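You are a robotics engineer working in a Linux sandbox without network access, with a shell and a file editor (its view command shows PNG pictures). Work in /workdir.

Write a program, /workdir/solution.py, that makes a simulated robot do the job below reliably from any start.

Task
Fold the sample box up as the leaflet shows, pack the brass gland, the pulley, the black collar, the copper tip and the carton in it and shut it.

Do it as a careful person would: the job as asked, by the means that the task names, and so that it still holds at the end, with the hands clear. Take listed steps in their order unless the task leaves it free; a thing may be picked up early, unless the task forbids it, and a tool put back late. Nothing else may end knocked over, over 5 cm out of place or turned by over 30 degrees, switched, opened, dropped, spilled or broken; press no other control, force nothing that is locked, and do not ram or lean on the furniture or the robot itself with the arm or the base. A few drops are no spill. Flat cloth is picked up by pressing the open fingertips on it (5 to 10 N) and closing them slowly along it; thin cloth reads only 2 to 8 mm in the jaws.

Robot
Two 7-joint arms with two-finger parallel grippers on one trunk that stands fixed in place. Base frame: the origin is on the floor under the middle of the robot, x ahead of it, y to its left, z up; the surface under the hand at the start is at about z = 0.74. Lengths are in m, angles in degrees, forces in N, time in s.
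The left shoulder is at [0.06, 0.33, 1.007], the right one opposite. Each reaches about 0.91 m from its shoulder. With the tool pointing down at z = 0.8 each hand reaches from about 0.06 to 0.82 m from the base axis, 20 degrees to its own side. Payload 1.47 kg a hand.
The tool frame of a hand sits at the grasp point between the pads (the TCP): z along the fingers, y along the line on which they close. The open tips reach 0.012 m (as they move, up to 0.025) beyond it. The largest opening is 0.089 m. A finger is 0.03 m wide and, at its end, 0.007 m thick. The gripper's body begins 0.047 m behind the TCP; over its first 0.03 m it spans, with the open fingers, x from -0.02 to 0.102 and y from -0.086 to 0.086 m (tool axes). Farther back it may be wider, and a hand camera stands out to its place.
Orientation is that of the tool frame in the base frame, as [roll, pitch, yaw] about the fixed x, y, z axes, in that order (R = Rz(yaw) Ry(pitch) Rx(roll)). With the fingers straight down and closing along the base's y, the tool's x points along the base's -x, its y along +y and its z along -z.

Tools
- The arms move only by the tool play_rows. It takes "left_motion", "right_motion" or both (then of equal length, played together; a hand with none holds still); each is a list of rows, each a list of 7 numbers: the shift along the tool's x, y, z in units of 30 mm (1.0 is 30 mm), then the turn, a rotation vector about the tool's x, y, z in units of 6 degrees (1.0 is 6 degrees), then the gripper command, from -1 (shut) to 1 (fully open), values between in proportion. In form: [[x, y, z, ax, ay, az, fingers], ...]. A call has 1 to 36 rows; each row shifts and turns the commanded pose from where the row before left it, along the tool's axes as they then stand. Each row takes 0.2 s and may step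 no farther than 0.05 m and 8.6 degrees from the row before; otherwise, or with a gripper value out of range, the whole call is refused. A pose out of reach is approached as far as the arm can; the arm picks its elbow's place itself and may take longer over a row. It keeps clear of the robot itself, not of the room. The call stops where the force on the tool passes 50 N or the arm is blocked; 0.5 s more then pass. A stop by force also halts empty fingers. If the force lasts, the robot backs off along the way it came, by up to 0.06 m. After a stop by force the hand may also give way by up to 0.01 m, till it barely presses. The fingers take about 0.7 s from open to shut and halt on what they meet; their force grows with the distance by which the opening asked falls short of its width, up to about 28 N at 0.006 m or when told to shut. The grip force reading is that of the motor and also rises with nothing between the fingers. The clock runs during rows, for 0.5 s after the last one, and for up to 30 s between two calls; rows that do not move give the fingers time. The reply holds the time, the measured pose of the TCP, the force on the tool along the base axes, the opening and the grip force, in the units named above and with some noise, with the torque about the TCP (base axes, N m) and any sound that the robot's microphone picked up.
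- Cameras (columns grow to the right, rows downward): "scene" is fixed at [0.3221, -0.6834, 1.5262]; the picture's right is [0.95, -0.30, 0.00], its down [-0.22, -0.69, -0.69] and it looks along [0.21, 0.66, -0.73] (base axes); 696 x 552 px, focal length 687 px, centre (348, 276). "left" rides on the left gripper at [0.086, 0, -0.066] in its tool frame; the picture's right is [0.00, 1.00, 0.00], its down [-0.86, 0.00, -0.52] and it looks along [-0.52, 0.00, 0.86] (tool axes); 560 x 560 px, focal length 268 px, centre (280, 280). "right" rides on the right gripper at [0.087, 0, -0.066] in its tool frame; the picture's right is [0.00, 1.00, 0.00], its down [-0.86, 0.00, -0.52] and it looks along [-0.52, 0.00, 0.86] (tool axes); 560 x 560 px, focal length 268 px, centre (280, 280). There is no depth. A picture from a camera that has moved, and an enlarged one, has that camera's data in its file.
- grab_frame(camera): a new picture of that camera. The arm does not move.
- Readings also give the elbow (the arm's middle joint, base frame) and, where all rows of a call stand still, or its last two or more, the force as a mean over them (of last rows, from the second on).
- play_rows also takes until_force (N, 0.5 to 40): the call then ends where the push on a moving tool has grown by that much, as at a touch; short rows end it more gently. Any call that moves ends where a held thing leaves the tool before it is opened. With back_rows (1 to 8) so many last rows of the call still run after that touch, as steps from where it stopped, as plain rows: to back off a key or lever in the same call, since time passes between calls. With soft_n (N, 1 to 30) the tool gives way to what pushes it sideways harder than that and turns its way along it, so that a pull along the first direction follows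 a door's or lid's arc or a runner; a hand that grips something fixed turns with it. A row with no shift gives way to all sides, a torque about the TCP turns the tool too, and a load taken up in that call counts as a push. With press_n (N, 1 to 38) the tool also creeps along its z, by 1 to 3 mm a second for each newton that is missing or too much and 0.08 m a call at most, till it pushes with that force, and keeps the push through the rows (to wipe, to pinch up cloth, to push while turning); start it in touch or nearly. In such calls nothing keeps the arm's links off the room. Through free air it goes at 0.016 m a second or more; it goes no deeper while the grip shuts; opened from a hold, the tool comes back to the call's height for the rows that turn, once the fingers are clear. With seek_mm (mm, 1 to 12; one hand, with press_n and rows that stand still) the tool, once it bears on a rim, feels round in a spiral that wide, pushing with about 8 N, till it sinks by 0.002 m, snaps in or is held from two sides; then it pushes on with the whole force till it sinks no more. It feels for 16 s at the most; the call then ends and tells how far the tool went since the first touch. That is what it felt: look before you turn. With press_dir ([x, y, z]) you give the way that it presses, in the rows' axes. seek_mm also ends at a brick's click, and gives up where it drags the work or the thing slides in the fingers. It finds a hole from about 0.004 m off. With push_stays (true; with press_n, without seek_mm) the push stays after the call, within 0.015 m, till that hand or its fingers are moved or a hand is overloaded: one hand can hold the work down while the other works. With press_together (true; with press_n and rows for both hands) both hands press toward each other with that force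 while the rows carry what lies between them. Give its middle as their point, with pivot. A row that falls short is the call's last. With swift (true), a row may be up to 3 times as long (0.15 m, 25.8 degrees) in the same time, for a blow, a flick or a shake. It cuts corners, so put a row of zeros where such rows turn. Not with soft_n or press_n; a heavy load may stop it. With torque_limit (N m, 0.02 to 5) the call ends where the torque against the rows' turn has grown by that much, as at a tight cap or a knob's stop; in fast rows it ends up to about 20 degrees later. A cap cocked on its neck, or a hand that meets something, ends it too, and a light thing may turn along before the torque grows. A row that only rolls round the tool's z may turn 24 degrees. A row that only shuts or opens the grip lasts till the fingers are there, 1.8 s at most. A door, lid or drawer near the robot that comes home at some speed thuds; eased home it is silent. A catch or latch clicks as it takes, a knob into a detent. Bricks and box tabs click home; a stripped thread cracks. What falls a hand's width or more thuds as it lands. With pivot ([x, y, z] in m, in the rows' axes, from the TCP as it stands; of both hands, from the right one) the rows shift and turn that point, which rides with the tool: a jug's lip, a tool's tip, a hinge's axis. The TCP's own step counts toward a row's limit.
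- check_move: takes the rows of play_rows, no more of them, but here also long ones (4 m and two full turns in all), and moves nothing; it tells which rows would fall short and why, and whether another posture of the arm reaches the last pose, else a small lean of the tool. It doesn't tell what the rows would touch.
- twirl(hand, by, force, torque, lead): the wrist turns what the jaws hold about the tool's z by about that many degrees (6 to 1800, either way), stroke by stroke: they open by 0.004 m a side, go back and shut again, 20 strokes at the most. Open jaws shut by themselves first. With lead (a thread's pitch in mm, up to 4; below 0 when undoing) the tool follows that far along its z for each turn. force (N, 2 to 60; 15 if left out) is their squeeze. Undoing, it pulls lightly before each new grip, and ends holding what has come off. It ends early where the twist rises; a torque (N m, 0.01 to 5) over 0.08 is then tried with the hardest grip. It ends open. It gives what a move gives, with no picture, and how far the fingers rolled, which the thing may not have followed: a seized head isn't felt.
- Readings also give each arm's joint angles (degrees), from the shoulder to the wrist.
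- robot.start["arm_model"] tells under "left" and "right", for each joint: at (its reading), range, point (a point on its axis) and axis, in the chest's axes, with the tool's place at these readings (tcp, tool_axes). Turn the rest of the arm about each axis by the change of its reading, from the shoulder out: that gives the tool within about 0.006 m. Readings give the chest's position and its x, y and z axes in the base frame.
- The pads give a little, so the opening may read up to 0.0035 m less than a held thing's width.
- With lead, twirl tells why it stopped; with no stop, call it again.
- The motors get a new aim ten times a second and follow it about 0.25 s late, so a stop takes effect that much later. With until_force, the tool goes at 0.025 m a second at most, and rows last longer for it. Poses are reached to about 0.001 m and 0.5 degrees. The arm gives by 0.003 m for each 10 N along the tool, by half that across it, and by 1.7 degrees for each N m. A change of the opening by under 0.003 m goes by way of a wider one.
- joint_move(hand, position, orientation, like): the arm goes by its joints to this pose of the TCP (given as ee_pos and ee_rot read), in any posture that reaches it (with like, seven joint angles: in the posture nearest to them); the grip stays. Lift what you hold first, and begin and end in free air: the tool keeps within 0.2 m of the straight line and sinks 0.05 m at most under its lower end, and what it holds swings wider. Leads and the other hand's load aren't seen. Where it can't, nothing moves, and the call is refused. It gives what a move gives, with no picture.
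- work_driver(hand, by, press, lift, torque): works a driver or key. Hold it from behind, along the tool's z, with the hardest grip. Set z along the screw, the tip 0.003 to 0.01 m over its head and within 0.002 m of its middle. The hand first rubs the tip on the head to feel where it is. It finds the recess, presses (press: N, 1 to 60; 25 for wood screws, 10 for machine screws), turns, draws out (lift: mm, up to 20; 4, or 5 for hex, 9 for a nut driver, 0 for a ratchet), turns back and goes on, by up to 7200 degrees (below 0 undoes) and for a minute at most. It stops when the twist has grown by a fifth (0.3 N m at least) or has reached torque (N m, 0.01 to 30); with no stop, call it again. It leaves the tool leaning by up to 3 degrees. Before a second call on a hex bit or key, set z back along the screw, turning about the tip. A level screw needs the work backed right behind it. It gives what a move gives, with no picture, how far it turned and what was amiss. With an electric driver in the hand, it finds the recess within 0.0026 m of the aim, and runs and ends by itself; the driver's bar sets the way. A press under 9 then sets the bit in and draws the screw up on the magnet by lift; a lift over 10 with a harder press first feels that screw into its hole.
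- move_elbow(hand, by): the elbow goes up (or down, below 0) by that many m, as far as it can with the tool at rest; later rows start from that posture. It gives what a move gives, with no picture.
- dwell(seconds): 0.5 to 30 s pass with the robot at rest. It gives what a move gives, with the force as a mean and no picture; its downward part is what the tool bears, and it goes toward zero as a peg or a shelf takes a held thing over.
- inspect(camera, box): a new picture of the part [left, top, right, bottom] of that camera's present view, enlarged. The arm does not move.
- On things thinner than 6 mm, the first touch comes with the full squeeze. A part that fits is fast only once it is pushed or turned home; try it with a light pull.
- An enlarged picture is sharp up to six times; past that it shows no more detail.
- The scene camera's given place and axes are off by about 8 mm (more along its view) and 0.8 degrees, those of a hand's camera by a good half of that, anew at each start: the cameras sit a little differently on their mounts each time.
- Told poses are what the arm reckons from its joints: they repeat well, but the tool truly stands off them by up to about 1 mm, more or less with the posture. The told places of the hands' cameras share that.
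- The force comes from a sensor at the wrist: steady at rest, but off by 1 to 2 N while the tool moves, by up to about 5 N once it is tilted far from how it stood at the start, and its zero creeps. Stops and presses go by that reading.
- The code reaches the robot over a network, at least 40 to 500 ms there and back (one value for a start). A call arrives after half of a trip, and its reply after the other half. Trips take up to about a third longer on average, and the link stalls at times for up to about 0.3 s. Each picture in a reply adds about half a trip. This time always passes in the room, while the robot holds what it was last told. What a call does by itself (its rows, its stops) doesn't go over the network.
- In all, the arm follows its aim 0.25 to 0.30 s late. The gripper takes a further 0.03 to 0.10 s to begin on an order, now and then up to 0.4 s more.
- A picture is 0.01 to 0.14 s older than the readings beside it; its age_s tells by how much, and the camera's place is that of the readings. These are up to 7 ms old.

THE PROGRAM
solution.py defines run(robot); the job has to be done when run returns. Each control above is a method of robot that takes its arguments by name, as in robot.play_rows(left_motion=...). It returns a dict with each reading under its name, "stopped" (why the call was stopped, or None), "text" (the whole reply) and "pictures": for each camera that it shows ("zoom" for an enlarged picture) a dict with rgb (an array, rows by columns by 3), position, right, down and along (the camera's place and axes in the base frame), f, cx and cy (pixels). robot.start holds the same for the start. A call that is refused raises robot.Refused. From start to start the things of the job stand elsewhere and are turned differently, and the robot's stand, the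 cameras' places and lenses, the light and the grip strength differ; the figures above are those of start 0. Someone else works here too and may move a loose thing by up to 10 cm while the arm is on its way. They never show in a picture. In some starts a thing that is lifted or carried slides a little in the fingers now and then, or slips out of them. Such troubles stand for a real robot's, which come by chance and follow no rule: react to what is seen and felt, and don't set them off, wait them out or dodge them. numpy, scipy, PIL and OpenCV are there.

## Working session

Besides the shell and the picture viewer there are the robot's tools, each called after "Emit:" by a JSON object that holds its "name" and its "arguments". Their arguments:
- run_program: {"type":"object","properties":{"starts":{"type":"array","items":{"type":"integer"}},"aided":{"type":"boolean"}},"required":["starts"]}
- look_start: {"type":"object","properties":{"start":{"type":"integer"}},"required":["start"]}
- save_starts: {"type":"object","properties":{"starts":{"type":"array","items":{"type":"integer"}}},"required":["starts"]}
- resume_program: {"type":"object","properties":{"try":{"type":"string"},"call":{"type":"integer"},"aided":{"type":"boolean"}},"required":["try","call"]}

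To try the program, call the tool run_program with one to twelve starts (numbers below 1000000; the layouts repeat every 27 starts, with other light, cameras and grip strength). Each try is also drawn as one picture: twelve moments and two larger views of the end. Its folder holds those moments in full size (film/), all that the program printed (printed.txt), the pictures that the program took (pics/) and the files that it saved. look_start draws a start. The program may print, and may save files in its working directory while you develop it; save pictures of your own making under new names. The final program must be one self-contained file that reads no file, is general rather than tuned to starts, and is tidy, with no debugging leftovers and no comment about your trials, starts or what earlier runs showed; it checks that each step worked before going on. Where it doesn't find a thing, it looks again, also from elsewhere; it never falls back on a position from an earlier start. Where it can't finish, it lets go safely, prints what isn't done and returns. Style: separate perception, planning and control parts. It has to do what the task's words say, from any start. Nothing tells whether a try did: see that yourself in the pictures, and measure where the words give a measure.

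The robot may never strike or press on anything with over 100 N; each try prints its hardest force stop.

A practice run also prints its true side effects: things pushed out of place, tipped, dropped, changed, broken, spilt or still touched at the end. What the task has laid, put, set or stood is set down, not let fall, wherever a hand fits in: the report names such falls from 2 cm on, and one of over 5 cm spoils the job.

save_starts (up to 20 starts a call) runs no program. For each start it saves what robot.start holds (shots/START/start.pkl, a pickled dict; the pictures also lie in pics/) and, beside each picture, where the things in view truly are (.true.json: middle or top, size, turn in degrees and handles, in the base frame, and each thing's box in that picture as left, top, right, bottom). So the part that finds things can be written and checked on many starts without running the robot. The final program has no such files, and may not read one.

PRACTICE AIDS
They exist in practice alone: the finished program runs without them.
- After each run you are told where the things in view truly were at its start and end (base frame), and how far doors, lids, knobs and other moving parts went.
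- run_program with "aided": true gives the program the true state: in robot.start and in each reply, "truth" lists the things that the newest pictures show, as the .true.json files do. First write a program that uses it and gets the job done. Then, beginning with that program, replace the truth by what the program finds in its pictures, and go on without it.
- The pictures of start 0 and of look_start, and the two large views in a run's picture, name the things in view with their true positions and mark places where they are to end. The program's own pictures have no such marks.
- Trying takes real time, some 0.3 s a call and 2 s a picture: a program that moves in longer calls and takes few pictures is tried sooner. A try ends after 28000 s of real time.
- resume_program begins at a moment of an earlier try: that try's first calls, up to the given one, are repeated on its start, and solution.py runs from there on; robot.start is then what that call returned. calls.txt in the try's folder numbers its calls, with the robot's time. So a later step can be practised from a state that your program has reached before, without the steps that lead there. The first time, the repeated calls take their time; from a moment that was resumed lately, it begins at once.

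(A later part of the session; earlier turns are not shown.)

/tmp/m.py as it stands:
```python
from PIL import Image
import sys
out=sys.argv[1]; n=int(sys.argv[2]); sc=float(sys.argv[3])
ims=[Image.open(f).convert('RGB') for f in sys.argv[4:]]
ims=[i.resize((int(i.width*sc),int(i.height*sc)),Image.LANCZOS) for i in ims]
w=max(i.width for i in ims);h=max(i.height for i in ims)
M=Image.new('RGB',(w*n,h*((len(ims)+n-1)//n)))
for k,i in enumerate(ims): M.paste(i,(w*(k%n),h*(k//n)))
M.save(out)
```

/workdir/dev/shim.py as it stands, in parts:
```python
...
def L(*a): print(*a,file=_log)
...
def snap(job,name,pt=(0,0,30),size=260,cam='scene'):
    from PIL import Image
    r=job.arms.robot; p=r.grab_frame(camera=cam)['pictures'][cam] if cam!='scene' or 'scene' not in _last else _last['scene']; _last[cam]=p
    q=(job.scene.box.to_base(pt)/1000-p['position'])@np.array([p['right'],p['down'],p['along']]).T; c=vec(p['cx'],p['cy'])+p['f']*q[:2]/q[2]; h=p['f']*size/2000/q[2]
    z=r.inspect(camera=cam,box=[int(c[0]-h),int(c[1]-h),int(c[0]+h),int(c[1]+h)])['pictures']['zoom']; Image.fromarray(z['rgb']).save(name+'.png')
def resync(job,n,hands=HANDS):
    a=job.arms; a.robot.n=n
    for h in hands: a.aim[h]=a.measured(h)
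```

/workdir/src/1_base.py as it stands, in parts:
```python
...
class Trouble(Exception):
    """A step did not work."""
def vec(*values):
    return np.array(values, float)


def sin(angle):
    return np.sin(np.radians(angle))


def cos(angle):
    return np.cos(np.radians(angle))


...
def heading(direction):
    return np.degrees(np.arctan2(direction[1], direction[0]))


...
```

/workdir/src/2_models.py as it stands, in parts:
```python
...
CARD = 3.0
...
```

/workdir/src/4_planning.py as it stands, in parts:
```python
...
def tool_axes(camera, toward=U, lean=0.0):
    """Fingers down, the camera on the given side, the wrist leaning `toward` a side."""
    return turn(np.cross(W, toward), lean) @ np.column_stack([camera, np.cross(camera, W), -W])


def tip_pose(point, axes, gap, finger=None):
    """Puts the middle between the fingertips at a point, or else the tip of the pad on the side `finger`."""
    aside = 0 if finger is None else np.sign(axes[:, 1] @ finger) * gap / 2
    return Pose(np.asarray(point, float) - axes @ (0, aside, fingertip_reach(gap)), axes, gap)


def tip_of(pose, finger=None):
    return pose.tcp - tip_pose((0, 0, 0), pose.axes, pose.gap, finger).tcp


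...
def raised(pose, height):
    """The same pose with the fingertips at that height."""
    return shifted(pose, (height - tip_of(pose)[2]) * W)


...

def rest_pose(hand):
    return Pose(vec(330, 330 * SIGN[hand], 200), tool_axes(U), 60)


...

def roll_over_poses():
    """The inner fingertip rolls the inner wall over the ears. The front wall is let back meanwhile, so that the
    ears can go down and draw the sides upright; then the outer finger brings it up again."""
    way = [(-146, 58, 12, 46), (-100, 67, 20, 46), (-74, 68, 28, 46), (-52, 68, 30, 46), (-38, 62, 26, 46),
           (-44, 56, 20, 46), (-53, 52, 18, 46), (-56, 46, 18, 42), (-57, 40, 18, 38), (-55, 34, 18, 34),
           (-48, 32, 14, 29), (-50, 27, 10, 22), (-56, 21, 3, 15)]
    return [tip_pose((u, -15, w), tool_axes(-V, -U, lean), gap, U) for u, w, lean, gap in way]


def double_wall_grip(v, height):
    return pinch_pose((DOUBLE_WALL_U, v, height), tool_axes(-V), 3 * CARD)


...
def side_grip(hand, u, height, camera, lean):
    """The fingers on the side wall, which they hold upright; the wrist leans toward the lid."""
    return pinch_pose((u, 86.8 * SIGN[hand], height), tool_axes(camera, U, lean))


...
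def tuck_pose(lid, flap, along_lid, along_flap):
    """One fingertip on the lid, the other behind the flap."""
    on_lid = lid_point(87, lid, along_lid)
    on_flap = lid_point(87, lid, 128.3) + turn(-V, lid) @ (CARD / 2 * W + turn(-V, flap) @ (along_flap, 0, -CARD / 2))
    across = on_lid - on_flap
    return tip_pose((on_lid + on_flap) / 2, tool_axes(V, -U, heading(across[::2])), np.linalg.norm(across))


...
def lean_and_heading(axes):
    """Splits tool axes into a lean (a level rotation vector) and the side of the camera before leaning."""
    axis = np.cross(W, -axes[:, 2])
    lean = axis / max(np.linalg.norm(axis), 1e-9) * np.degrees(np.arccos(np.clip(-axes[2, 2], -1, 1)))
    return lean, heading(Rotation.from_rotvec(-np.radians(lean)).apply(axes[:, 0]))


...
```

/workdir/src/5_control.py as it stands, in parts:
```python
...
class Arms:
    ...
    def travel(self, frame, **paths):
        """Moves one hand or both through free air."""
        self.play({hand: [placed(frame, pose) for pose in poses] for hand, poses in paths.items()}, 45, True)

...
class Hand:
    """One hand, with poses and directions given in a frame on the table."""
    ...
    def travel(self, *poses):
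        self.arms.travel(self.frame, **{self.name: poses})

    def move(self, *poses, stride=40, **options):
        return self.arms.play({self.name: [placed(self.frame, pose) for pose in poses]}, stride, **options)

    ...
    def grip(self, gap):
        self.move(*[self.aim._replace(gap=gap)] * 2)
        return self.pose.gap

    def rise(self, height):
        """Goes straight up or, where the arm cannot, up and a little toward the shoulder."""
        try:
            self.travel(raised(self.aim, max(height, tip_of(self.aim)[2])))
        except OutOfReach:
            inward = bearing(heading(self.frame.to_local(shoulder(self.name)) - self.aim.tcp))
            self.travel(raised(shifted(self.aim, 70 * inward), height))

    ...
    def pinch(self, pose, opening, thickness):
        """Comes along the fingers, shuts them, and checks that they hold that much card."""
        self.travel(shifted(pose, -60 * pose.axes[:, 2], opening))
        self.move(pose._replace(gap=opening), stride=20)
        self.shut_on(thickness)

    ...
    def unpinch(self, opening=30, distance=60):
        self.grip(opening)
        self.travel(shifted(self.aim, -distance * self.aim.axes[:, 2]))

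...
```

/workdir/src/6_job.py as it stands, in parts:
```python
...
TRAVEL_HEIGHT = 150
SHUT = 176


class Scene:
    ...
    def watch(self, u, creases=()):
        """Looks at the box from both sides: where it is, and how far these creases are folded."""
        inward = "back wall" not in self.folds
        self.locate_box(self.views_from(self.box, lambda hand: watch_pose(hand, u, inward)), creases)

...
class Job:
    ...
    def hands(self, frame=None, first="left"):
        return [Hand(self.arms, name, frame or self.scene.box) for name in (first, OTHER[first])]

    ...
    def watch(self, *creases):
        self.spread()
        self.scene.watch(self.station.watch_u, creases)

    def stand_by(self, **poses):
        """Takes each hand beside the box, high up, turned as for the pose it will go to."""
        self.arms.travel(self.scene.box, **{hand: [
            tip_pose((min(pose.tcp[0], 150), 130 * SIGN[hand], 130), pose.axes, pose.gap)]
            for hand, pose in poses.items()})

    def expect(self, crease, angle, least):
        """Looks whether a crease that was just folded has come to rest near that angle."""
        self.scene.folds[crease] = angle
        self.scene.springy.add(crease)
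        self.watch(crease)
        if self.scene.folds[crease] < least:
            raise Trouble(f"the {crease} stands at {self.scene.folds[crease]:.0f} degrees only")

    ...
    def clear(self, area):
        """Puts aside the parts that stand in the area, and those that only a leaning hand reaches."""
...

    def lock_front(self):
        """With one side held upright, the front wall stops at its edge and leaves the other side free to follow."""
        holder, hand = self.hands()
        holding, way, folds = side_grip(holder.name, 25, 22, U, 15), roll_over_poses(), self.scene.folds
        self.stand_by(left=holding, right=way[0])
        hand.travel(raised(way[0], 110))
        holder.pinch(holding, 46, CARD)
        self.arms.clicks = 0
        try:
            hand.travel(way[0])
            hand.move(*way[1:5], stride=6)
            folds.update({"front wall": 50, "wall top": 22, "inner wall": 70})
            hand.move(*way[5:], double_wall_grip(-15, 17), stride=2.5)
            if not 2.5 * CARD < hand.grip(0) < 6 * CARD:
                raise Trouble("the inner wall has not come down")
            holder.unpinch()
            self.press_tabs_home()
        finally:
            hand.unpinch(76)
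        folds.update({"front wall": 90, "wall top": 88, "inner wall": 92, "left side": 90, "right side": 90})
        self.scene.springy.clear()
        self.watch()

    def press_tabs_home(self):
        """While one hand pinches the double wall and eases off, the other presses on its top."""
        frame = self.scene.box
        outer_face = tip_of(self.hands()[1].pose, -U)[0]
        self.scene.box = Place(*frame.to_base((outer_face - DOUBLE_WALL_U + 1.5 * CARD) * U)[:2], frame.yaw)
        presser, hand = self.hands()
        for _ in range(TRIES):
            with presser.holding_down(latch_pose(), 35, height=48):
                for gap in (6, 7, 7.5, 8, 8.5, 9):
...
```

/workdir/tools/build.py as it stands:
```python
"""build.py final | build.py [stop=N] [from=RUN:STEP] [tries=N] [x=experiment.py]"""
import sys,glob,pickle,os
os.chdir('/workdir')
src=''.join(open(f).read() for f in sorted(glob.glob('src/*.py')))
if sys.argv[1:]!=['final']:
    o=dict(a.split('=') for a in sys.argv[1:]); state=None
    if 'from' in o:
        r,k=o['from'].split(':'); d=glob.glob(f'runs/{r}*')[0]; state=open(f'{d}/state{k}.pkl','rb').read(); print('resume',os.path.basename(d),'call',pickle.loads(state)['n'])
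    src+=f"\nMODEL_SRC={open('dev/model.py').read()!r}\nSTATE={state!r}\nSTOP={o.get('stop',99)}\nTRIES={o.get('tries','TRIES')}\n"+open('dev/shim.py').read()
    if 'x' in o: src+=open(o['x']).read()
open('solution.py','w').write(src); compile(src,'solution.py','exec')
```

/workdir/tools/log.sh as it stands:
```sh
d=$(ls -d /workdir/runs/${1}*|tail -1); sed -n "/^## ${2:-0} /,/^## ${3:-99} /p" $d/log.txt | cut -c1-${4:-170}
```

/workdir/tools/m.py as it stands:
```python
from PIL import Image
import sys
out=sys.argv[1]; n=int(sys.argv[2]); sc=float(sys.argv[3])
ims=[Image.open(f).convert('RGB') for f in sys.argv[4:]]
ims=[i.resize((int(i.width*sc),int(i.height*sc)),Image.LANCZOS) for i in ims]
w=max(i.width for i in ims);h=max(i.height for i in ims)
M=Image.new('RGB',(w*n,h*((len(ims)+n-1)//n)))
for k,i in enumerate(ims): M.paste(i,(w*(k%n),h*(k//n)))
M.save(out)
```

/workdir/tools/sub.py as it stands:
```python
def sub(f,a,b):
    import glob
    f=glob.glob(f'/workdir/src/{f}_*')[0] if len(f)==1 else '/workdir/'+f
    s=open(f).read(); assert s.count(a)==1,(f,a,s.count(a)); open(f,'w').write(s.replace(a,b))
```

```bash
cd /workdir && cat > /tmp/e.py <<'EOF'
exec(open('/workdir/tools/sub.py').read())
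sub('5','''    def rise(self, height):''','''    def squeeze(self):
        """Shuts the fingers and keeps on till what they hold has stopped giving way."""
        gap, last = self.grip(0), np.inf
        while last - gap > 0.3:
            gap, last = self.grip(0), gap
        return gap

    def rise(self, height):''')
sub('6','''    def lock_front(self):
        """With one side held upright, the front wall stops at its edge and leaves the other side free to follow."""
        holder, hand = self.hands()
        holding, way, folds = side_grip(holder.name, 25, 22, U, 15), roll_over_poses(), self.scene.folds
        self.stand_by(left=holding, right=way[0])
        hand.travel(raised(way[0], 110))
        holder.pinch(holding, 46, CARD)
        self.arms.clicks = 0
        try:
            hand.travel(way[0])
            hand.move(*way[1:5], stride=6)
            folds.update({"front wall": 50, "wall top": 22, "inner wall": 70})
            hand.move(*way[5:], double_wall_grip(-15, 17), stride=2.5)
            if not 2.5 * CARD < hand.grip(0) < 6 * CARD:
                raise Trouble("the inner wall has not come down")
            holder.unpinch()
            self.press_tabs_home()
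        finally:
            hand.unpinch(76)
        folds.update({"front wall": 90, "wall top": 88, "inner wall": 92, "left side": 90, "right side": 90})
        self.scene.springy.clear()
        self.watch()
''','''    def lock_front(self):
        folds = self.scene.folds
        if folds["front wall"] < LOCKED:
            self.roll_front_over()
        folds.update({"wall top": 86, "inner wall": 94, "left side": 90, "right side": 90})
        self.expect("front wall", 90, LOCKED)
        folds.update({"front wall": 90, "inner wall": 94, "left side": 90, "right side": 90})
        self.scene.springy.clear()

    def roll_front_over(self):
        """With one side held upright, the front wall stops at its edge and leaves the other side free to follow."""
        holder, hand = self.hands()
        folds = self.scene.folds
        holding, way = side_grip(holder.name, 25, 22, U, 15), roll_over_poses(folds["wall top"])
        self.stand_by(left=holding, right=way[0])
        hand.travel(raised(way[0], 110))
        holder.pinch(holding, 46, CARD)
        self.arms.clicks = 0
        try:
            hand.travel(way[0])
            hand.move(*way[1:5], stride=6)
            folds.update({"front wall": 50, "inner wall": 60})
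            hand.move(*way[5:], double_wall_grip(-15, 17), stride=2.5)
            if not 2.5 * CARD < hand.squeeze() < 6 * CARD:
                raise Trouble("the inner wall has not come down")
            folds.update({"wall top": 43, "inner wall": 69})
            holder.unpinch()
            self.press_tabs_home()
        finally:
            hand.unpinch(76)
''')
sub('6','SHUT = 176\n','LOCKED = 82\nSHUT = 176\n')
sub('4','''def roll_over_poses():
    """The inner fingertip rolls the inner wall over the ears. The front wall is let back meanwhile, so that the
    ears can go down and draw the sides upright; then the outer finger brings it up again."""
    way = [(-146, 58, 12, 46), (-100, 67, 20, 46), (-74, 68, 28, 46), (-52, 68, 30, 46), (-38, 62, 26, 46),
           (-44, 56, 20, 46), (-53, 52, 18, 46), (-56, 46, 18, 42), (-57, 40, 18, 38), (-55, 34, 18, 34),
           (-48, 32, 14, 29), (-50, 27, 10, 22), (-56, 21, 3, 15)]
''','''def roll_over_poses(top_angle):
    """The inner fingertip rolls the inner wall over the ears. The front wall is let back meanwhile, so that the
    ears can go down and draw the sides upright; then the outer finger brings it up again. If the wall's top has
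    been creased, the inner wall hangs lower and nearer to the front wall."""
    way = [(-146, 58, 12, 46), (-100, 67, 20, 46), (-74, 68, 28, 46), (-52, 68, 30, 46), (-38, 62, 26, 46)]
    if top_angle < 25:
        way += [(-44, 56, 20, 46), (-53, 52, 18, 46), (-56, 46, 18, 42), (-57, 40, 18, 38), (-55, 34, 18, 34)]
    else:
        way += [(-56, 58, 20, 40), (-60, 50, 18, 38), (-62, 44, 18, 36), (-62, 38, 18, 33), (-58, 33, 18, 31)]
    way += [(-48, 32, 14, 29), (-50, 27, 10, 22), (-56, 21, 3, 15)]
''')
EOF
python3 /tmp/e.py; cat > dev/x5.py <<'EOF'
_p=Job.press_tabs_home; _n=[0]
def _pt(self):
    _n[0]+=1
    if _n[0]<=2: raise Trouble('test: no latch')
    _p(self)
    if _n[0]==3: raise Trouble('test: no click')
Job.press_tabs_home=_pt
EOF
python3 tools/build.py from=072_start13:7 stop=9 x=dev/x5.py
```

```text
resume 072_start13 call 177
```

Emit:
{"name": "resume_program", "arguments": {"try": "072_start13", "call": 177, "aided": true}}

```text
start 13: the program ran to its end; ended at 646 s after 119 calls; force stops 0; side effects: none; picture: runs/077_start13/film.png
truly, at the start (base frame, m): sample box middle [0.599, -0.067, 0.741], turned -73.0 degrees; brass gland middle [0.643, 0.357, 0.753], turned -108.0 degrees; sample box inside top [0.601, -0.067, 0.743], turned -73.0 degrees; pulley middle [0.499, 0.159, 0.75], turned 112.0 degrees; black collar middle [0.394, 0.138, 0.749], turned -75.0 degrees; copper tip middle [0.647, -0.228, 0.755], turned -119.0 degrees; carton middle [0.46, -0.284, 0.751], turned 92.0 degrees; sample box inner wall middle [0.462, -0.109, 0.741], turned to 0.0 degrees (shut 90.0, open 0.0); sample box wall top middle [0.486, -0.101, 0.741], turned to -0.0 degrees (shut 90.0, open 0.0); sample box right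 front ear middle [0.54, -0.199, 0.741], turned to -0.0 degrees (shut 90.0, open 0.0); sample box front wall middle [0.511, -0.094, 0.741], turned to -0.0 degrees (shut 90.0, open 0.0); sample box left front ear middle [0.477, 0.01, 0.741], turned to -0.0 degrees (shut 90.0, open 0.0); sample box left side middle [0.567, 0.037, 0.741], turned to 0.0 degrees (shut 90.0, open 0.0); sample box right side middle [0.631, -0.172, 0.741], turned to 0.0 degrees (shut 90.0, open 0.0); sample box left back ear middle [0.655, 0.063, 0.741], turned to 0.0 degrees (shut 90.0, open 0.0); sample box right back ear middle [0.718, -0.145, 0.741], turned to 0.0 degrees (shut 90.0, open 0.0)
truly, at the end (base frame, m): sample box middle [0.511, -0.006, 0.741], turned -90.0 degrees; brass gland middle [0.643, 0.357, 0.753], turned -108.0 degrees; sample box inside top [0.512, -0.006, 0.743], turned -90.0 degrees; pulley middle [0.583, 0.237, 0.75], turned 106.0 degrees; black collar middle [0.393, 0.237, 0.749], turned -75.0 degrees; copper tip middle [0.647, -0.228, 0.755], turned -119.0 degrees; carton middle [0.46, -0.284, 0.751], turned 92.0 degrees; sample box right side middle [0.511, -0.097, 0.764], turned to 77.7 degrees (shut 90.0, open 0.0); sample box left side middle [0.51, 0.085, 0.764], turned to 78.1 degrees (shut 90.0, open 0.0); sample box right back ear middle [0.575, -0.072, 0.769], turned to 94.6 degrees (shut 90.0, open 0.0); sample box left back ear middle [0.574, 0.061, 0.769], turned to 93.7 degrees (shut 90.0, open 0.0); sample box right front ear middle [0.448, -0.07, 0.77], turned to 95.0 degrees (shut 90.0, open 0.0); sample box left front ear middle [0.447, 0.057, 0.769], turned to 94.9 degrees (shut 90.0, open 0.0); sample box inner wall middle [0.431, -0.006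, 0.795], turned to 74.9 degrees (shut 90.0, open 0.0); sample box right lid wing middle [0.692, -0.103, 0.742], turned to 0.2 degrees (shut 90.0, open 0.0); sample box left lid wing middle [0.691, 0.094, 0.742], turned to 0.2 degrees (shut 90.0, open 0.0)
truly, parts that move: sample box inner wall turns from 90 (shut) to 0 (open) degrees: 0 at the start, 0 to 127.4 on the way, 74.9 at the end; sample box wall top turns from 90 (shut) to 0 (open) degrees: -0 at the start, -0 to 58.9 on the way, 20.9 at the end; sample box right front ear turns from 90 (shut) to 0 (open) degrees: -0 at the start, -24.6 to 172 on the way, 95 at the end; sample box front wall turns from 90 (shut) to 0 (open) degrees: -0 at the start, -0.2 to 90.7 on the way, 52.1 at the end; sample box left front ear turns from 90 (shut) to 0 (open) degrees: -0 at the start, -24.4 to 172 on the way, 94.9 at the end; sample box left side turns from 90 (shut) to 0 (open) degrees: 0 at the start, -0.1 to 145.7 on the way, 78.1 at the end; sample box right side turns from 90 (shut) to 0 (open) degrees: 0 at the start, -0.1 to 145.8 on the way, 77.7 at the end; sample box left back ear turns from 90 (shut) to 0 (open) degrees: 0 at the start, -24.3 to 172 on the way, 93.7 at the end
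lock the front wall: test: no latch
lock the front wall: the inner wall has not come down
lock the front wall: the inner wall has not come down
lock the front wall: the right hand does not reach a pose
lock the front wall: the right hand does not reach a pose
FAILED at 7 lock the front wall
```

```bash
cd /workdir && sh tools/log.sh 077 7 9 150 | grep -E "PRINT|FIT|##|wt=|iw=|click|CLEAR"
```

```text
## 7 lock the front wall (resume at call 177)
178 377s L(32,130,130)g0.0 R(-173,-130,130)g46.0 J[5,-32,35,158,16,40,115]   ls=76 lbe=94 lfe=95 iw=40 rfe=95 wt=6 fw=35 box(-1,1;0.1)  
184 390s R(-58,-14,53)g46.0 F(-2,0,1) J[90,17,-48,139,-26,11,158]   wt=11 iw=62 fw=91 rfe=99 rs=74 box(0,-0;0.5)  
185 397s R(-57,-12,37)g28.4 F(-4,-5,31)   wt=2 iw=119 ls=92 fw=89 rfe=94 lfe=104 rs=87 box(0,2;0.2)  
187 400s R(-56,-12,35)g28.0 F(1,-2,27)   iw=121 fw=91 rfe=91 rs=84 box(0,2;-0.0)  
188 402s R(-57,-12,35)g27.2 F(2,-2,26)   wt=4 lfe=101 box(0,2;0.0)  
189 403s R(-57,-12,34)g26.4 F(1,-2,24)   iw=124 box(-1,2;-0.0)  
190 404s R(-58,-12,33)g26.0 F(2,-1,23)   wt=7 lfe=99 box(-1,2;-0.0)  
191 406s R(-58,-12,32)g24.4 F(1,-2,22)   iw=127 lfe=97 box(-1,2;-0.0)  
192 407s R(-61,-12,27)g18.8 F(-1,0,14) J[57,22,-18,121,11,38,120]   wt=24 lfe=92 rs=86 box(-1,2;-0.2)  
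193 409s R(-64,-12,24)g13.6 F(-3,1,11)   wt=40 ls=90 lfe=90 box(-1,2;-0.0)  
194 411s R(-65,-12,22)g10.8 F(-4,1,9)   wt=51 iw=124 box(-1,2;-0.0)  
195 412s R(-66,-12,22)g9.6 F(-4,1,8)   wt=56 iw=122 rs=88 box(-1,1;-0.0)  
196 413s R(-66,-13,21)g9.2 F(-4,0,8)   wt=58 box(-1,1;-0.1)  
199 418s L(40,87,81)g30.0   iw=120 rbe=95 box(0,1;-0.1)  
200 420s R(-65,-13,29)g75.6   iw=75 fw=52 wt=32 rfe=88 lfe=88 ls=78 rs=78 box(-3,2;-0.1)  
PRINT lock the front wall: test: no latch
   FIT True n445 a0.92 [510.6  -0.    0.9] {'left side': 80, 'right side': 78, 'front wall': 54, 'inner wall': 64}  box(-1,1;0.3)
214 454s R(-59,-15,53)g48.0 F(-2,-1,-1) J[93,18,-50,139,-22,11,156]   iw=70 wt=30 fw=75 rfe=99 box(-1,0;0.3)  
215 462s R(-57,-11,40)g39.6 F(-4,-7,37)   iw=111 wt=7 ls=92 fw=79 rfe=108 lfe=108 rs=92 box(2,4;0.8)  
219 468s R(-65,-14,28)g78.4 F(0,0,3)   iw=96 wt=25 fw=73 ls=90 rfe=98 lfe=99 rs=90 box(-2,0;-0.3)  
220 470s R(-65,-15,85)g76.0   iw=75 wt=23 fw=52 rfe=93 lfe=95 rs=78 box(-2,0;0.0)  
PRINT lock the front wall: the inner wall has not come down
   FIT True n457 a0.91 [510.2  -2.1   0.8] {'left side': 80, 'right side': 78, 'front wall': 52, 'inner wall': 63}  box(-0,1;0.2)
235 510s R(-56,-10,41)g43.6 F(-3,-6,37)   iw=107 wt=11 ls=92 rfe=113 lfe=113 rs=92 box(5,5;1.2)  
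243 522s R(-56,-10,42)g33.6 F(-5,-6,40)   iw=109 wt=7 fw=81 box(4,6;1.0)  
245 526s R(-65,-14,28)g78.4 F(1,0,3) J[60,23,-21,123,14,36,118]   iw=94 wt=25 fw=72 ls=90 rfe=103 lfe=104 rs=90 box(-2,0;-0.5)  
246 527s R(-66,-15,85)g76.0   iw=75 wt=23 fw=52 rfe=95 lfe=95 rs=78 box(-1,0;0.1)  
PRINT lock the front wall: the inner wall has not come down
   FIT True n455 a0.92 [510.3  -3.7   0.6] {'left side': 80, 'right side': 79, 'front wall': 52, 'inner wall': 63}  box(-0,1;0.4)
261 568s R(-56,-11,39)g44.8 F(-1,-5,34)   iw=109 wt=9 ls=92 rfe=110 lfe=111 rs=92 box(3,5;0.6)  
268 579s R(-56,-11,40)g35.6 F(-5,-9,40)   wt=6 box(3,5;0.4)  
269 580s R(-55,-11,40)g33.2 F(-3,-6,38)   iw=111 fw=84 box(3,5;0.3)  
271 584s R(-57,-12,49)g76.4   iw=75 ls=90 wt=21 fw=57 rfe=95 lfe=95 rs=78 box(-1,1;0.0)  right hand out of reach, approached as far as the arm can: ro
PRINT lock the front wall: the right hand does not reach a pose
   FIT True n464 a0.92 [511.5  -4.8   0.3] {'left side': 80, 'right side': 79, 'front wall': 51, 'inner wall': 65}  box(-0,1;0.5)
286 626s R(-56,-12,40)g45.6 F(-2,-6,34)   iw=107 wt=10 ls=92 rfe=114 lfe=114 rs=92 box(4,4;0.9)  
289 632s R(-58,-12,50)g75.6   iw=75 ls=90 wt=21 fw=52 rfe=95 lfe=95 rs=78 box(-1,1;-0.0)  right hand out of reach, approached as far as the arm can: r
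PRINT lock the front wall: the right hand does not reach a pose
   FIT True n447 a0.91 [511.2  -6.1   0. ] {'left side': 80, 'right side': 78, 'front wall': 51, 'inner wall': 69}  box(-0,0;0.1)
PRINT FAILED at 7 lock the front wall
```

```bash
cd /workdir && cat > /tmp/e.py <<'EOF'
exec(open('/workdir/tools/sub.py').read())
s=open('/workdir/src/4_planning.py').read()
a=s.index('def roll_over_poses'); b=s.index('def double_wall_grip')
s=s[:a]+'''def roll_pose(front, top, bend, height):
    """One fingertip on the inner wall, the other at that height on the front wall."""
    def way(angle):
        return vec(-cos(angle), 0, sin(angle))
    foot, inner = vec(-69.1, -15, 1.5), front + top + bend
    on_inner = foot + 44.9 * way(front) + 6.8 * way(front + top) + 32 * way(inner) + CARD / 2 * way(inner - 90)
    return spanning_pose(foot + height * way(front) + CARD / 2 * way(front - 90), on_inner, -V)


def roll_over_poses():
    """The back of a finger tips the inner wall over. Its tip then lays it on the ears, which draws the sides
    upright. The inner wall gets steeper only as the front wall rises, or it would drag the ears along."""
    tipping = [(-146, 58, 12), (-100, 67, 20), (-74, 68, 26), (-56, 68, 26)]
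    rolling = [(78, 11, 76, 44), (78, 12, 95, 37), (79, 14, 107, 29), (84, 14, 113, 24), (90, 16, 120, 20),
               (90, 35, 118, 18), (90, 55, 112, 17)]
    return ([tip_pose((u, -15, w), tool_axes(-V, -U, lean), 46, U) for u, w, lean in tipping],
            [roll_pose(*values) for values in rolling])


'''+s[b:]
open('/workdir/src/4_planning.py','w').write(s)
sub('4','''def rest_pose(hand):''','''def spanning_pose(near, far, camera):
    """One fingertip at each of two points that lie one behind the other along u."""
    across = far - near
    return tip_pose((near + far) / 2, tool_axes(camera, -U, heading(across[::2])), np.linalg.norm(across))


def rest_pose(hand):''')
sub('4','''    across = on_lid - on_flap
    return tip_pose((on_lid + on_flap) / 2, tool_axes(V, -U, heading(across[::2])), np.linalg.norm(across))
''','''    return spanning_pose(on_flap, on_lid, V)
''')
sub('6','''        holding, way = side_grip(holder.name, 25, 22, U, 15), roll_over_poses(folds["wall top"])
        self.stand_by(left=holding, right=way[0])
        hand.travel(raised(way[0], 110))''','''        holding, (tipping, rolling) = side_grip(holder.name, 25, 22, U, 15), roll_over_poses()
        self.stand_by(left=holding, right=tipping[0])
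        hand.travel(raised(tipping[0], 110))''')
sub('6','''            hand.travel(way[0])
            hand.move(*way[1:5], stride=6)
            folds.update({"front wall": 50, "inner wall": 60})
            hand.move(*way[5:], double_wall_grip(-15, 17), stride=2.5)
''','''            hand.travel(tipping[0])
            hand.move(*tipping[1:], stride=6)
            folds.update({"front wall": 50, "wall top": 20, "inner wall": 70})
            hand.move(*rolling, double_wall_grip(-15, 16), stride=2.5)
''')
sub('6','''            folds.update({"wall top": 43, "inner wall": 69})
''','')
EOF
python3 /tmp/e.py; cat > dev/x5.py <<'EOF'
_p=Job.press_tabs_home; _n=[0]
def _pt(self):
    _n[0]+=1
    if _n[0]<=1: raise Trouble('test: no latch')
    _p(self)
    if _n[0]==2: raise Trouble('test: no click')
Job.press_tabs_home=_pt
_mv=Hand.move
def _m(self,*poses,stride=40,**o):
    if stride in(2.5,6) and len(poses)>1:
        for p in poses:
            _mv(self,p,stride=stride,**o); L('      in',tip_of(self.pose,U)[::2],'want',tip_of(p,U)[::2],'out',tip_of(self.pose,-U)[::2],'g%.0f'%p.gap,'lean%.0f'%np.linalg.norm(lean_and_heading(p.axes)[0]),self.arms.reply['right_gripper_force'])
        return False
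    return _mv(self,*poses,stride=stride,**o)
Hand.move=_m
EOF
python3 tools/build.py from=072_start13:7 stop=9 tries=3 x=dev/x5.py
```

```text
resume 072_start13 call 177
```

Emit:
{"name": "resume_program", "arguments": {"try": "072_start13", "call": 177, "aided": true}}

```text
start 13: the program ran to its end; ended at 538 s after 82 calls; force stops 2, the hardest at 52 N; side effects: none; picture: runs/078_start13/film.png
truly, at the start (base frame, m): sample box middle [0.599, -0.067, 0.741], turned -73.0 degrees; brass gland middle [0.643, 0.357, 0.753], turned -108.0 degrees; sample box inside top [0.601, -0.067, 0.743], turned -73.0 degrees; pulley middle [0.499, 0.159, 0.75], turned 112.0 degrees; black collar middle [0.394, 0.138, 0.749], turned -75.0 degrees; copper tip middle [0.647, -0.228, 0.755], turned -119.0 degrees; carton middle [0.46, -0.284, 0.751], turned 92.0 degrees; sample box inner wall middle [0.462, -0.109, 0.741], turned to 0.0 degrees (shut 90.0, open 0.0); sample box wall top middle [0.486, -0.101, 0.741], turned to -0.0 degrees (shut 90.0, open 0.0); sample box right front ear middle [0.54, -0.199, 0.741], turned to -0.0 degrees (shut 90.0, open 0.0); sample box front wall middle [0.511, -0.094, 0.741], turned to -0.0 degrees (shut 90.0, open 0.0); sample box left front ear middle [0.477, 0.01, 0.741], turned to -0.0 degrees (shut 90.0, open 0.0); sample box left side middle [0.567, 0.037, 0.741], turned to 0.0 degrees (shut 90.0, open 0.0); sample box right side middle [0.631, -0.172, 0.741], turned to 0.0 degrees (shut 90.0, open 0.0); sample box left back ear middle [0.655, 0.063, 0.741], turned to 0.0 degrees (shut 90.0, open 0.0); sample box right back ear middle [0.718, -0.145, 0.741], turned to 0.0 degrees (shut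 90.0, open 0.0)
truly, at the end (base frame, m): sample box middle [0.512, -0.002, 0.742], turned -88.0 degrees; brass gland middle [0.643, 0.357, 0.753], turned -108.0 degrees; sample box inside top [0.514, -0.002, 0.743], turned -88.0 degrees; pulley middle [0.583, 0.237, 0.75], turned 106.0 degrees; black collar middle [0.393, 0.237, 0.749], turned -75.0 degrees; copper tip middle [0.647, -0.228, 0.755], turned -119.0 degrees; carton middle [0.46, -0.284, 0.751], turned 92.0 degrees; sample box right side middle [0.515, -0.093, 0.764], turned to 77.7 degrees (shut 90.0, open 0.0); sample box left side middle [0.51, 0.089, 0.764], turned to 78.1 degrees (shut 90.0, open 0.0); sample box left back ear middle [0.574, 0.066, 0.769], turned to 93.7 degrees (shut 90.0, open 0.0); sample box right back ear middle [0.578, -0.067, 0.769], turned to 94.6 degrees (shut 90.0, open 0.0); sample box right front ear middle [0.451, -0.067, 0.77], turned to 95.0 degrees (shut 90.0, open 0.0); sample box left front ear middle [0.447, 0.06, 0.769], turned to 94.9 degrees (shut 90.0, open 0.0); sample box inner wall middle [0.435, -0.004, 0.795], turned to 66.6 degrees (shut 90.0, open 0.0); sample box left lid wing middle [0.69, 0.102, 0.742], turned to 0.1 degrees (shut 90.0, open 0.0); sample box back wall middle [0.604, 0.001, 0.742], turned to -0.0 degrees (shut 90.0, open 0.0)
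truly, parts that move: sample box inner wall turns from 90 (shut) to 0 (open) degrees: 0 at the start, 0 to 125.7 on the way, 66.6 at the end; sample box wall top turns from 90 (shut) to 0 (open) degrees: -0 at the start, -0 to 58.6 on the way, 31.9 at the end; sample box right front ear turns from 90 (shut) to 0 (open) degrees: -0 at the start, -0 to 126.5 on the way, 95 at the end; sample box front wall turns from 90 (shut) to 0 (open) degrees: -0 at the start, -0 to 92.2 on the way, 53 at the end; sample box left front ear turns from 90 (shut) to 0 (open) degrees: -0 at the start, -0 to 138.6 on the way, 94.9 at the end; sample box left side turns from 90 (shut) to 0 (open) degrees: 0 at the start, 0 to 90.4 on the way, 78.1 at the end; sample box right side turns from 90 (shut) to 0 (open) degrees: 0 at the start, 0 to 90 on the way, 77.7 at the end; sample box left back ear turns from 90 (shut) to 0 (open) degrees: 0 at the start, 0 to 93.8 on the way, 93.7 at the end
lock the front wall: test: no latch
lock the front wall: stopped in row 2 (right hand): the force on the tool passed its limit at 50 N (the readings are from after the stop); the commanded pose is now the measured one
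lock the front wall: stopped in row 2 (right hand): the force on the tool passed its limit at 52 N (the readings are from after the stop); the commanded pose is now the measured one
FAILED at 7 lock the front wall
```

```bash
cd /workdir && sh tools/log.sh 078 7 8 150 | grep -E "PRINT|FIT|##|wt=|iw=|click|CLEAR|  in " | sed 's/ J\[[^]]*\]//; s/  */ /g'
```

```text
## 7 lock the front wall (resume at call 177)
178 377s L(31,130,130)g0.0 R(-174,-130,130)g46.0 ls=76 lbe=94 lfe=95 iw=40 rfe=95 wt=6 fw=35 box(-1,1;0.1) 
184 388s R(-121,-15,59)g46.0 iw=51 wt=8 fw=51 box(-1,1;-0.1) 
 in [-99.4 67.3] want [-100. 67.] out [-142.7 51.5] g46 lean20 0.1
185 390s R(-95,-15,58)g46.0 iw=60 wt=10 fw=65 rs=74 box(0,-0;0.6) 
 in [-74.7 68.2] want [-74. 68.] out [-116. 48.1] g46 lean26 0.0
 in [-56.6 68.4] want [-56. 68.] out [-97.9 48.3] g46 lean26 0.1
187 394s R(-65,-15,54)g38.0 F(-1,1,2) iw=66 fw=83 box(0,-0;0.3) 
 in [-48.1 63.3] want [-48. 61.9] out [-81.2 44.7] g36 lean29 0.3
188 396s R(-59,-14,50)g35.6 F(2,-1,9) wt=12 iw=73 fw=88 rfe=100 box(-1,1;0.5) 
 in [-42.6 57.4] want [-46.4 50.9] out [-75.1 42.9] g35 lean23 3.5
189 398s R(-57,-14,43)g36.0 F(3,-2,10) wt=14 iw=83 fw=90 rfe=106 rs=80 box(-1,1;0.3) 
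 in [-40.6 50.7] want [-46.7 42.8] out [-73.3 35.5] g32 lean24 4.2
190 400s R(-54,-14,41)g33.6 F(1,-2,15) iw=85 rfe=108 lfe=108 rs=82 box(-1,1;0.2) 
 in [-39.1 48.3] want [-44.6 37.7] out [-69.6 34.2] g31 lean24 6.5
191 401s R(-57,-14,34)g31.2 F(0,0,3) LEFT-TOOL iw=103 rfe=92 lfe=95 box(-1,1;-0.0) 
192 403s R(-56,-14,29)g31.6 F(0,1,7) wt=16 iw=110 box(-1,1;-0.0) 
 in [-41. 34.4] want [-43.9 31. ] out [-70.7 23.7] g28 lean20 2.1
193 404s R(-58,-14,27)g26.8 F(1,-0,11) wt=22 iw=115 rfe=90 rs=84 box(-1,1;-0.0) 
 in [-44.6 29.7] want [-49.3 24.1] out [-70.8 23.9] g22 lean12 14.7
194 406s R(-61,-14,24)g21.2 F(-1,-0,10) wt=31 iw=120 lfe=92 rs=86 box(-1,1;-0.0) 
 in [-50. 24.8] want [-54.9 19.5] out [-71.2 23.5] g16 lean3 15.6
195 407s R(-64,-14,21)g14.0 F(-1,-1,12) wt=42 iw=126 lfe=90 box(-1,1;-0.0) 
 in [-57. 20.8] want [-65.8 16.6] out [-71. 20.8] g0 lean0 21.2
196 409s R(-66,-14,19)g9.6 F(-1,1,7) wt=54 iw=124 box(-1,1;-0.0) 
197 410s R(-66,-14,18)g9.2 F(-1,1,7) wt=58 iw=122 rs=88 box(-1,1;-0.0) 
201 417s R(-66,-14,26)g75.6 iw=71 fw=52 wt=32 rfe=88 lfe=88 ls=78 rs=78 box(-6,-0;-0.2) 
PRINT lock the front wall: test: no latch
 FIT True n426 a0.92 [508.1 -1.1 0.8] {'left side': 80, 'right side': 78, 'front wall': 59, 'inner wall': 101} box(-1,0;0.2)
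 in [-98.3 68. ] want [-100. 67.] out [-143.1 51.8] g46 lean20 0.1
 in [-73.3 68.9] want [-74. 68.] out [-116.1 48.2] g46 lean26 0.1
 in [-55.5 68.6] want [-56. 68.] out [-98.3 47.9] g46 lean26 0.0
218 454s R(-64,-14,55)g40.0 F(-3,-1,3) wt=35 iw=65 fw=77 rfe=107 box(-0,0;0.4) 
 in [-47. 65.] want [-48. 61.9] out [-81.9 45.5] g36 lean29 0.9
219 457s R(-62,-14,47)g36.4 F(-1,-2,4) wt=32 iw=62 fw=87 rfe=114 rs=80 box(-0,0;0.2) 
 in [-45.7 54. ] want [-46.4 50.9] out [-79.1 39.6] g35 lean23 0.9
 in [-41.5 52.1] want [-46.7 42.8] out [-76.3 36. ] g32 lean24 6.2
221 460s R(-58,-14,42)g39.2 F(-9,-8,24) wt=38 iw=59 rfe=123 lfe=134 rs=85 box(-0,0;0.4) 
 in [-39.7 50.5] want [-44.6 37.7] out [-75.4 34.3] g31 lean24 18.3
222 462s R(-57,-13,42)g38.8 F(-15,-10,34) wt=43 iw=55 lfe=130 box(1,1;0.4) 
 in [-38.7 49.4] want [-43.9 31. ] out [-74.9 35.6] g28 lean20 17.0
223 464s R(-57,-13,44)g36.4 F(-13,-12,40) wt=49 iw=50 rfe=125 lfe=126 rs=88 box(1,1;0.4) 
 in [-38.9 48. ] want [-49.3 24.1] out [-74.2 39.4] g22 lean12 18.6
224 465s R(-55,-13,46)g32.0 F(-10,-13,47) wt=56 iw=44 rs=90 box(1,1;0.4) 
 in [-38.9 46.8] want [-54.9 19.5] out [-70.8 44.2] g16 lean3 22.0
225 467s R(-55,-12,50)g16.4 F(-8,-4,16) stopped in row 2 (right hand): the force on the tool passed its limit at 50 N (the reading wt=48 iw=57 rfe=11
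226 469s R(-55,-12,53)g76.4 iw=68 wt=32 fw=53 rfe=95 lfe=95 rs=78 box(2,1;0.4) 
PRINT lock the front wall: stopped in row 2 (right hand): the force on the tool passed its limit at 50 N (the readings are from after the stop); the c
 FIT True n474 a0.92 [510.7 -2.4 1.1] {'left side': 80, 'right side': 78, 'front wall': 59, 'inner wall': 96} box(-1,0;0.1)
 in [-99.6 67.5] want [-100. 67.] out [-143.2 51.8] g46 lean20 0.1
 in [-73.6 67.6] want [-74. 68.] out [-115.4 47.4] g46 lean26 0.1
 in [-56. 68.] want [-56. 68.] out [-97.7 47.8] g46 lean26 0.0
244 508s R(-65,-15,55)g38.8 F(-2,-0,2) wt=35 iw=66 fw=77 rfe=108 box(0,1;0.4) 
 in [-47.8 64.2] want [-48. 61.9] out [-81.7 45.4] g36 lean29 0.5
245 511s R(-62,-15,47)g36.8 F(-1,-0,4) wt=32 iw=64 fw=86 rfe=113 box(0,0;0.7) 
 in [-45.1 54. ] want [-46.4 50.9] out [-79. 39.7] g35 lean23 1.1
 in [-40.9 51.7] want [-46.7 42.8] out [-76.4 35.2] g32 lean24 8.6
247 515s R(-58,-14,42)g38.4 F(-7,-6,22) wt=35 rfe=123 lfe=139 rs=85 box(0,0;0.2) 
 in [-40.2 50.3] want [-44.6 37.7] out [-75.2 34.5] g31 lean24 14.0
248 517s R(-57,-14,43)g38.4 F(-14,-9,33) wt=42 iw=56 rfe=125 lfe=132 box(1,1;0.6) 
 in [-38.8 49.4] want [-43.9 31. ] out [-74.7 35.8] g28 lean20 13.3
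249 518s R(-57,-13,44)g35.6 F(-13,-11,39) wt=45 iw=54 lfe=127 rs=88 box(1,1;0.7) 
 in [-39.2 48.6] want [-49.3 24.1] out [-73.8 40.3] g22 lean12 23.0
251 522s R(-56,-13,54)g76.0 iw=67 wt=32 fw=53 rfe=95 lfe=95 rs=78 box(1,2;0.1) 
PRINT lock the front wall: stopped in row 2 (right hand): the force on the tool passed its limit at 52 N (the readings are from after the stop); the c
 FIT True n465 a0.87 [512.6 -1.8 1. ] {'left side': 81, 'right side': 77, 'front wall': 60, 'inner wall': 95} box(-1,-0;0.6)
PRINT FAILED at 7 lock the front wall
```

```bash
cd /workdir && cat > dev/x4.py <<'EOF'
def experiment(job):
    a=job.arms; sp=a.robot
    resync(job,0)
    snap(job,'s0',(-60,0,40),190); snap(job,'s1',(-60,10,40),170,'left')
    for n,t in sp.T.items():
        if 'sample' in n: L(n,{k:v for k,v in t.items() if k in('centre','size','now','tilt','pivot','axis')})
EOF
python3 tools/build.py from=072_start13:7 x=dev/x4.py; sed -n '/^## 7/,$p' runs/078_start13/log.txt | grep -E "^(189|190|221) " | cut -c1-60; grep -c . runs/078_start13/calls.txt; sed -n '1,3p;188,191p' runs/078_start13/calls.txt
```

```text
resume 072_start13 call 177
189 398s R(-57,-14,43)g36.0 F(3,-2,10)   wt=14 iw=83 fw=90 r
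190 400s R(-54,-14,41)g33.6 F(1,-2,15)   iw=85 rfe=108 lfe=1
221 460s R(-58,-14,42)g39.2 F(-9,-8,24)   wt=38 iw=59 rfe=12
259
1 1.2 s play_rows
2 7.0 s play_rows
3 7.4 s grab_frame
188 395.8 s play_rows
189 397.5 s play_rows
190 399.6 s play_rows
191 400.9 s play_rows
```

Emit:
{"name": "resume_program", "arguments": {"try": "078_start13", "call": 190, "aided": true}}

```text
start 13: the program crashed; ended at 402 s after 4 calls; force stops 0; side effects: sample box inner is still touched; sample box left side is still touched; picture: runs/079_start13/film.png
truly, at the start (base frame, m): sample box middle [0.599, -0.067, 0.741], turned -73.0 degrees; brass gland middle [0.643, 0.357, 0.753], turned -108.0 degrees; sample box inside top [0.601, -0.067, 0.743], turned -73.0 degrees; pulley middle [0.499, 0.159, 0.75], turned 112.0 degrees; black collar middle [0.394, 0.138, 0.749], turned -75.0 degrees; copper tip middle [0.647, -0.228, 0.755], turned -119.0 degrees; carton middle [0.46, -0.284, 0.751], turned 92.0 degrees; sample box inner wall middle [0.462, -0.109, 0.741], turned to 0.0 degrees (shut 90.0, open 0.0); sample box wall top middle [0.486, -0.101, 0.741], turned to -0.0 degrees (shut 90.0, open 0.0); sample box right front ear middle [0.54, -0.199, 0.741], turned to -0.0 degrees (shut 90.0, open 0.0); sample box front wall middle [0.511, -0.094, 0.741], turned to -0.0 degrees (shut 90.0, open 0.0); sample box left front ear middle [0.477, 0.01, 0.741], turned to -0.0 degrees (shut 90.0, open 0.0); sample box left side middle [0.567, 0.037, 0.741], turned to 0.0 degrees (shut 90.0, open 0.0); sample box right side middle [0.631, -0.172, 0.741], turned to 0.0 degrees (shut 90.0, open 0.0); sample box left back ear middle [0.655, 0.063, 0.741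], turned to 0.0 degrees (shut 90.0, open 0.0); sample box right back ear middle [0.718, -0.145, 0.741], turned to 0.0 degrees (shut 90.0, open 0.0)
truly, at the end (base frame, m): sample box middle [0.512, 0.0, 0.741], turned -89.0 degrees; sample box inside top [0.514, 0.0, 0.743], turned -89.0 degrees; pulley middle [0.583, 0.237, 0.75], turned 106.0 degrees; black collar middle [0.393, 0.237, 0.749], turned -75.0 degrees; copper tip middle [0.647, -0.228, 0.755], turned -119.0 degrees; carton middle [0.46, -0.284, 0.751], turned 92.0 degrees; sample box wall top middle [0.443, -0.002, 0.79], turned to 15.2 degrees (shut 90.0, open 0.0); sample box inner wall middle [0.464, -0.002, 0.783], turned to 103.1 degrees (shut 90.0, open 0.0); sample box front wall middle [0.443, -0.002, 0.764], turned to 89.0 degrees (shut 90.0, open 0.0); sample box left side middle [0.51, 0.086, 0.764], turned to 89.9 degrees (shut 90.0, open 0.0); sample box left back ear middle [0.575, 0.062, 0.764], turned to 93.8 degrees (shut 90.0, open 0.0); sample box right front ear middle [0.452, -0.061, 0.766], turned to 97.3 degrees (shut 90.0, open 0.0); sample box left front ear middle [0.448, 0.056, 0.764], turned to 94.9 degrees (shut 90.0, open 0.0); sample box right side middle [0.514, -0.088, 0.764], turned to 86.4 degrees (shut 90.0, open 0.0); sample box back wall middle [0.604, 0.002, 0.741], turned to 0.0 degrees (shut 90.0, open 0.0); sample box right back ear middle [0.577, -0.061, 0.765], turned to 94.9 degrees (shut 90.0, open 0.0)
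truly, parts that move: sample box inner wall turns from 90 (shut) to 0 (open) degrees: 0 at the start, 0 to 103.1 on the way, 103.1 at the end; sample box wall top turns from 90 (shut) to 0 (open) degrees: -0 at the start, -0 to 15.2 on the way, 15.2 at the end; sample box right front ear turns from 90 (shut) to 0 (open) degrees: -0 at the start, -0 to 108.1 on the way, 97.3 at the end; sample box front wall turns from 90 (shut) to 0 (open) degrees: -0 at the start, -0 to 91.3 on the way, 89 at the end; sample box left front ear turns from 90 (shut) to 0 (open) degrees: -0 at the start, -0 to 108.5 on the way, 94.9 at the end; sample box left side turns from 90 (shut) to 0 (open) degrees: 0 at the start, 0 to 90 on the way, 89.9 at the end; sample box right side turns from 90 (shut) to 0 (open) degrees: 0 at the start, 0 to 86.4 on the way, 86.4 at the end; sample box left back ear turns from 90 (shut) to 0 (open) degrees: 0 at the start, 0 to 93.8 on the way, 93.8 at the end
Traceback (most recent call last):
  File "solution.py", line 1933, in run
    if 'experiment' in globals(): return experiment(job)
                                         ~~~~~~~~~~^^^^^
  File "solution.py", line 1954, in experiment
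    snap(job,'s0',(-60,0,40),190); snap(job,'s1',(-60,10,40),170,'left')
                                   ~~~~^^^^^^^^^^^^^^^^^^^^^^^^^^^^^^^^^
  File "solution.py", line 1947, in snap
    z=r.inspect(camera=cam,box=[int(c[0]-h),int(c[1]-h),int(c[0]+h),int(c[1]+h)])['pictures']['zoom']; Image.fromarray(z['rgb']).save(name+'.png')
      ~~~~~~~~~^^^^^^^^^^^^^^^^^^^^^^^^^^^^^^^^^^^^^^^^^^^^^^^^^^^^^^^^^^^^^^^^^^
  File "solution.py", line 1873, in call
    s.n+=1; s.pressing='press_n' in kw or name=='play_rows' and 0<s.job.arms.reply['right_finger_gap']<.02 and s.job.arms.reply['right_gripper_force']>10; o=f(**kw); s.see(o)
                                                                                                                                                             ~^^^^^^
Refused: 568 is not a number from 0 to 560
```

```bash
cd /workdir && grep -E "front|inner|top|side" runs/079*/log.txt | cut -c1-230; python3 tools/m.py /tmp/a.png 2 1 runs/079_start13/s0.png runs/079_start13/s1.png
```

```text
Traceback (most recent call last):
  File "/workdir/tools/m.py", line 4, in <module>
    ims=[Image.open(f).convert('RGB') for f in sys.argv[4:]]
         ~~~~~~~~~~^^^
FileNotFoundError: [Errno 2] No such file or directory: 'runs/079_start13/s1.png'
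```

View /tmp/a.png

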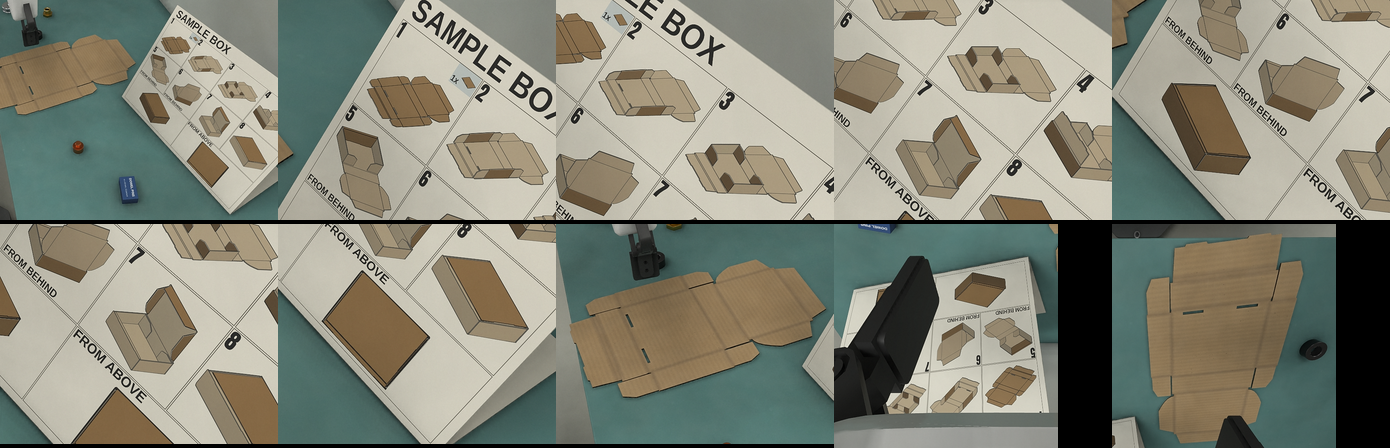

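```bash
cd /workdir && sed -i 's/box=\[int(c\[0\]-h),int(c\[1\]-h),int(c\[0\]+h),int(c\[1\]+h)\]/box=[int(np.clip(x,0,550 if cam!="scene" or i%2 else 690)) for i,x in enumerate((c[0]-h,c[1]-h,c[0]+h,c[1]+h))]/' dev/shim.py && cat > dev/x4.py <<'EOF'
def experiment(job):
    a=job.arms; sp=a.robot
    resync(job,0)
    snap(job,'s1',(-60,10,40),170,'left'); snap(job,'s0',(-60,0,40),190)
    for n,t in sp.T.items():
        if 'sample' in n: L(n,{k:v for k,v in t.items() if k in('centre','size','now','tilt')})
EOF
python3 tools/build.py from=072_start13:7 x=dev/x4.py
```

```text
resume 072_start13 call 177
```

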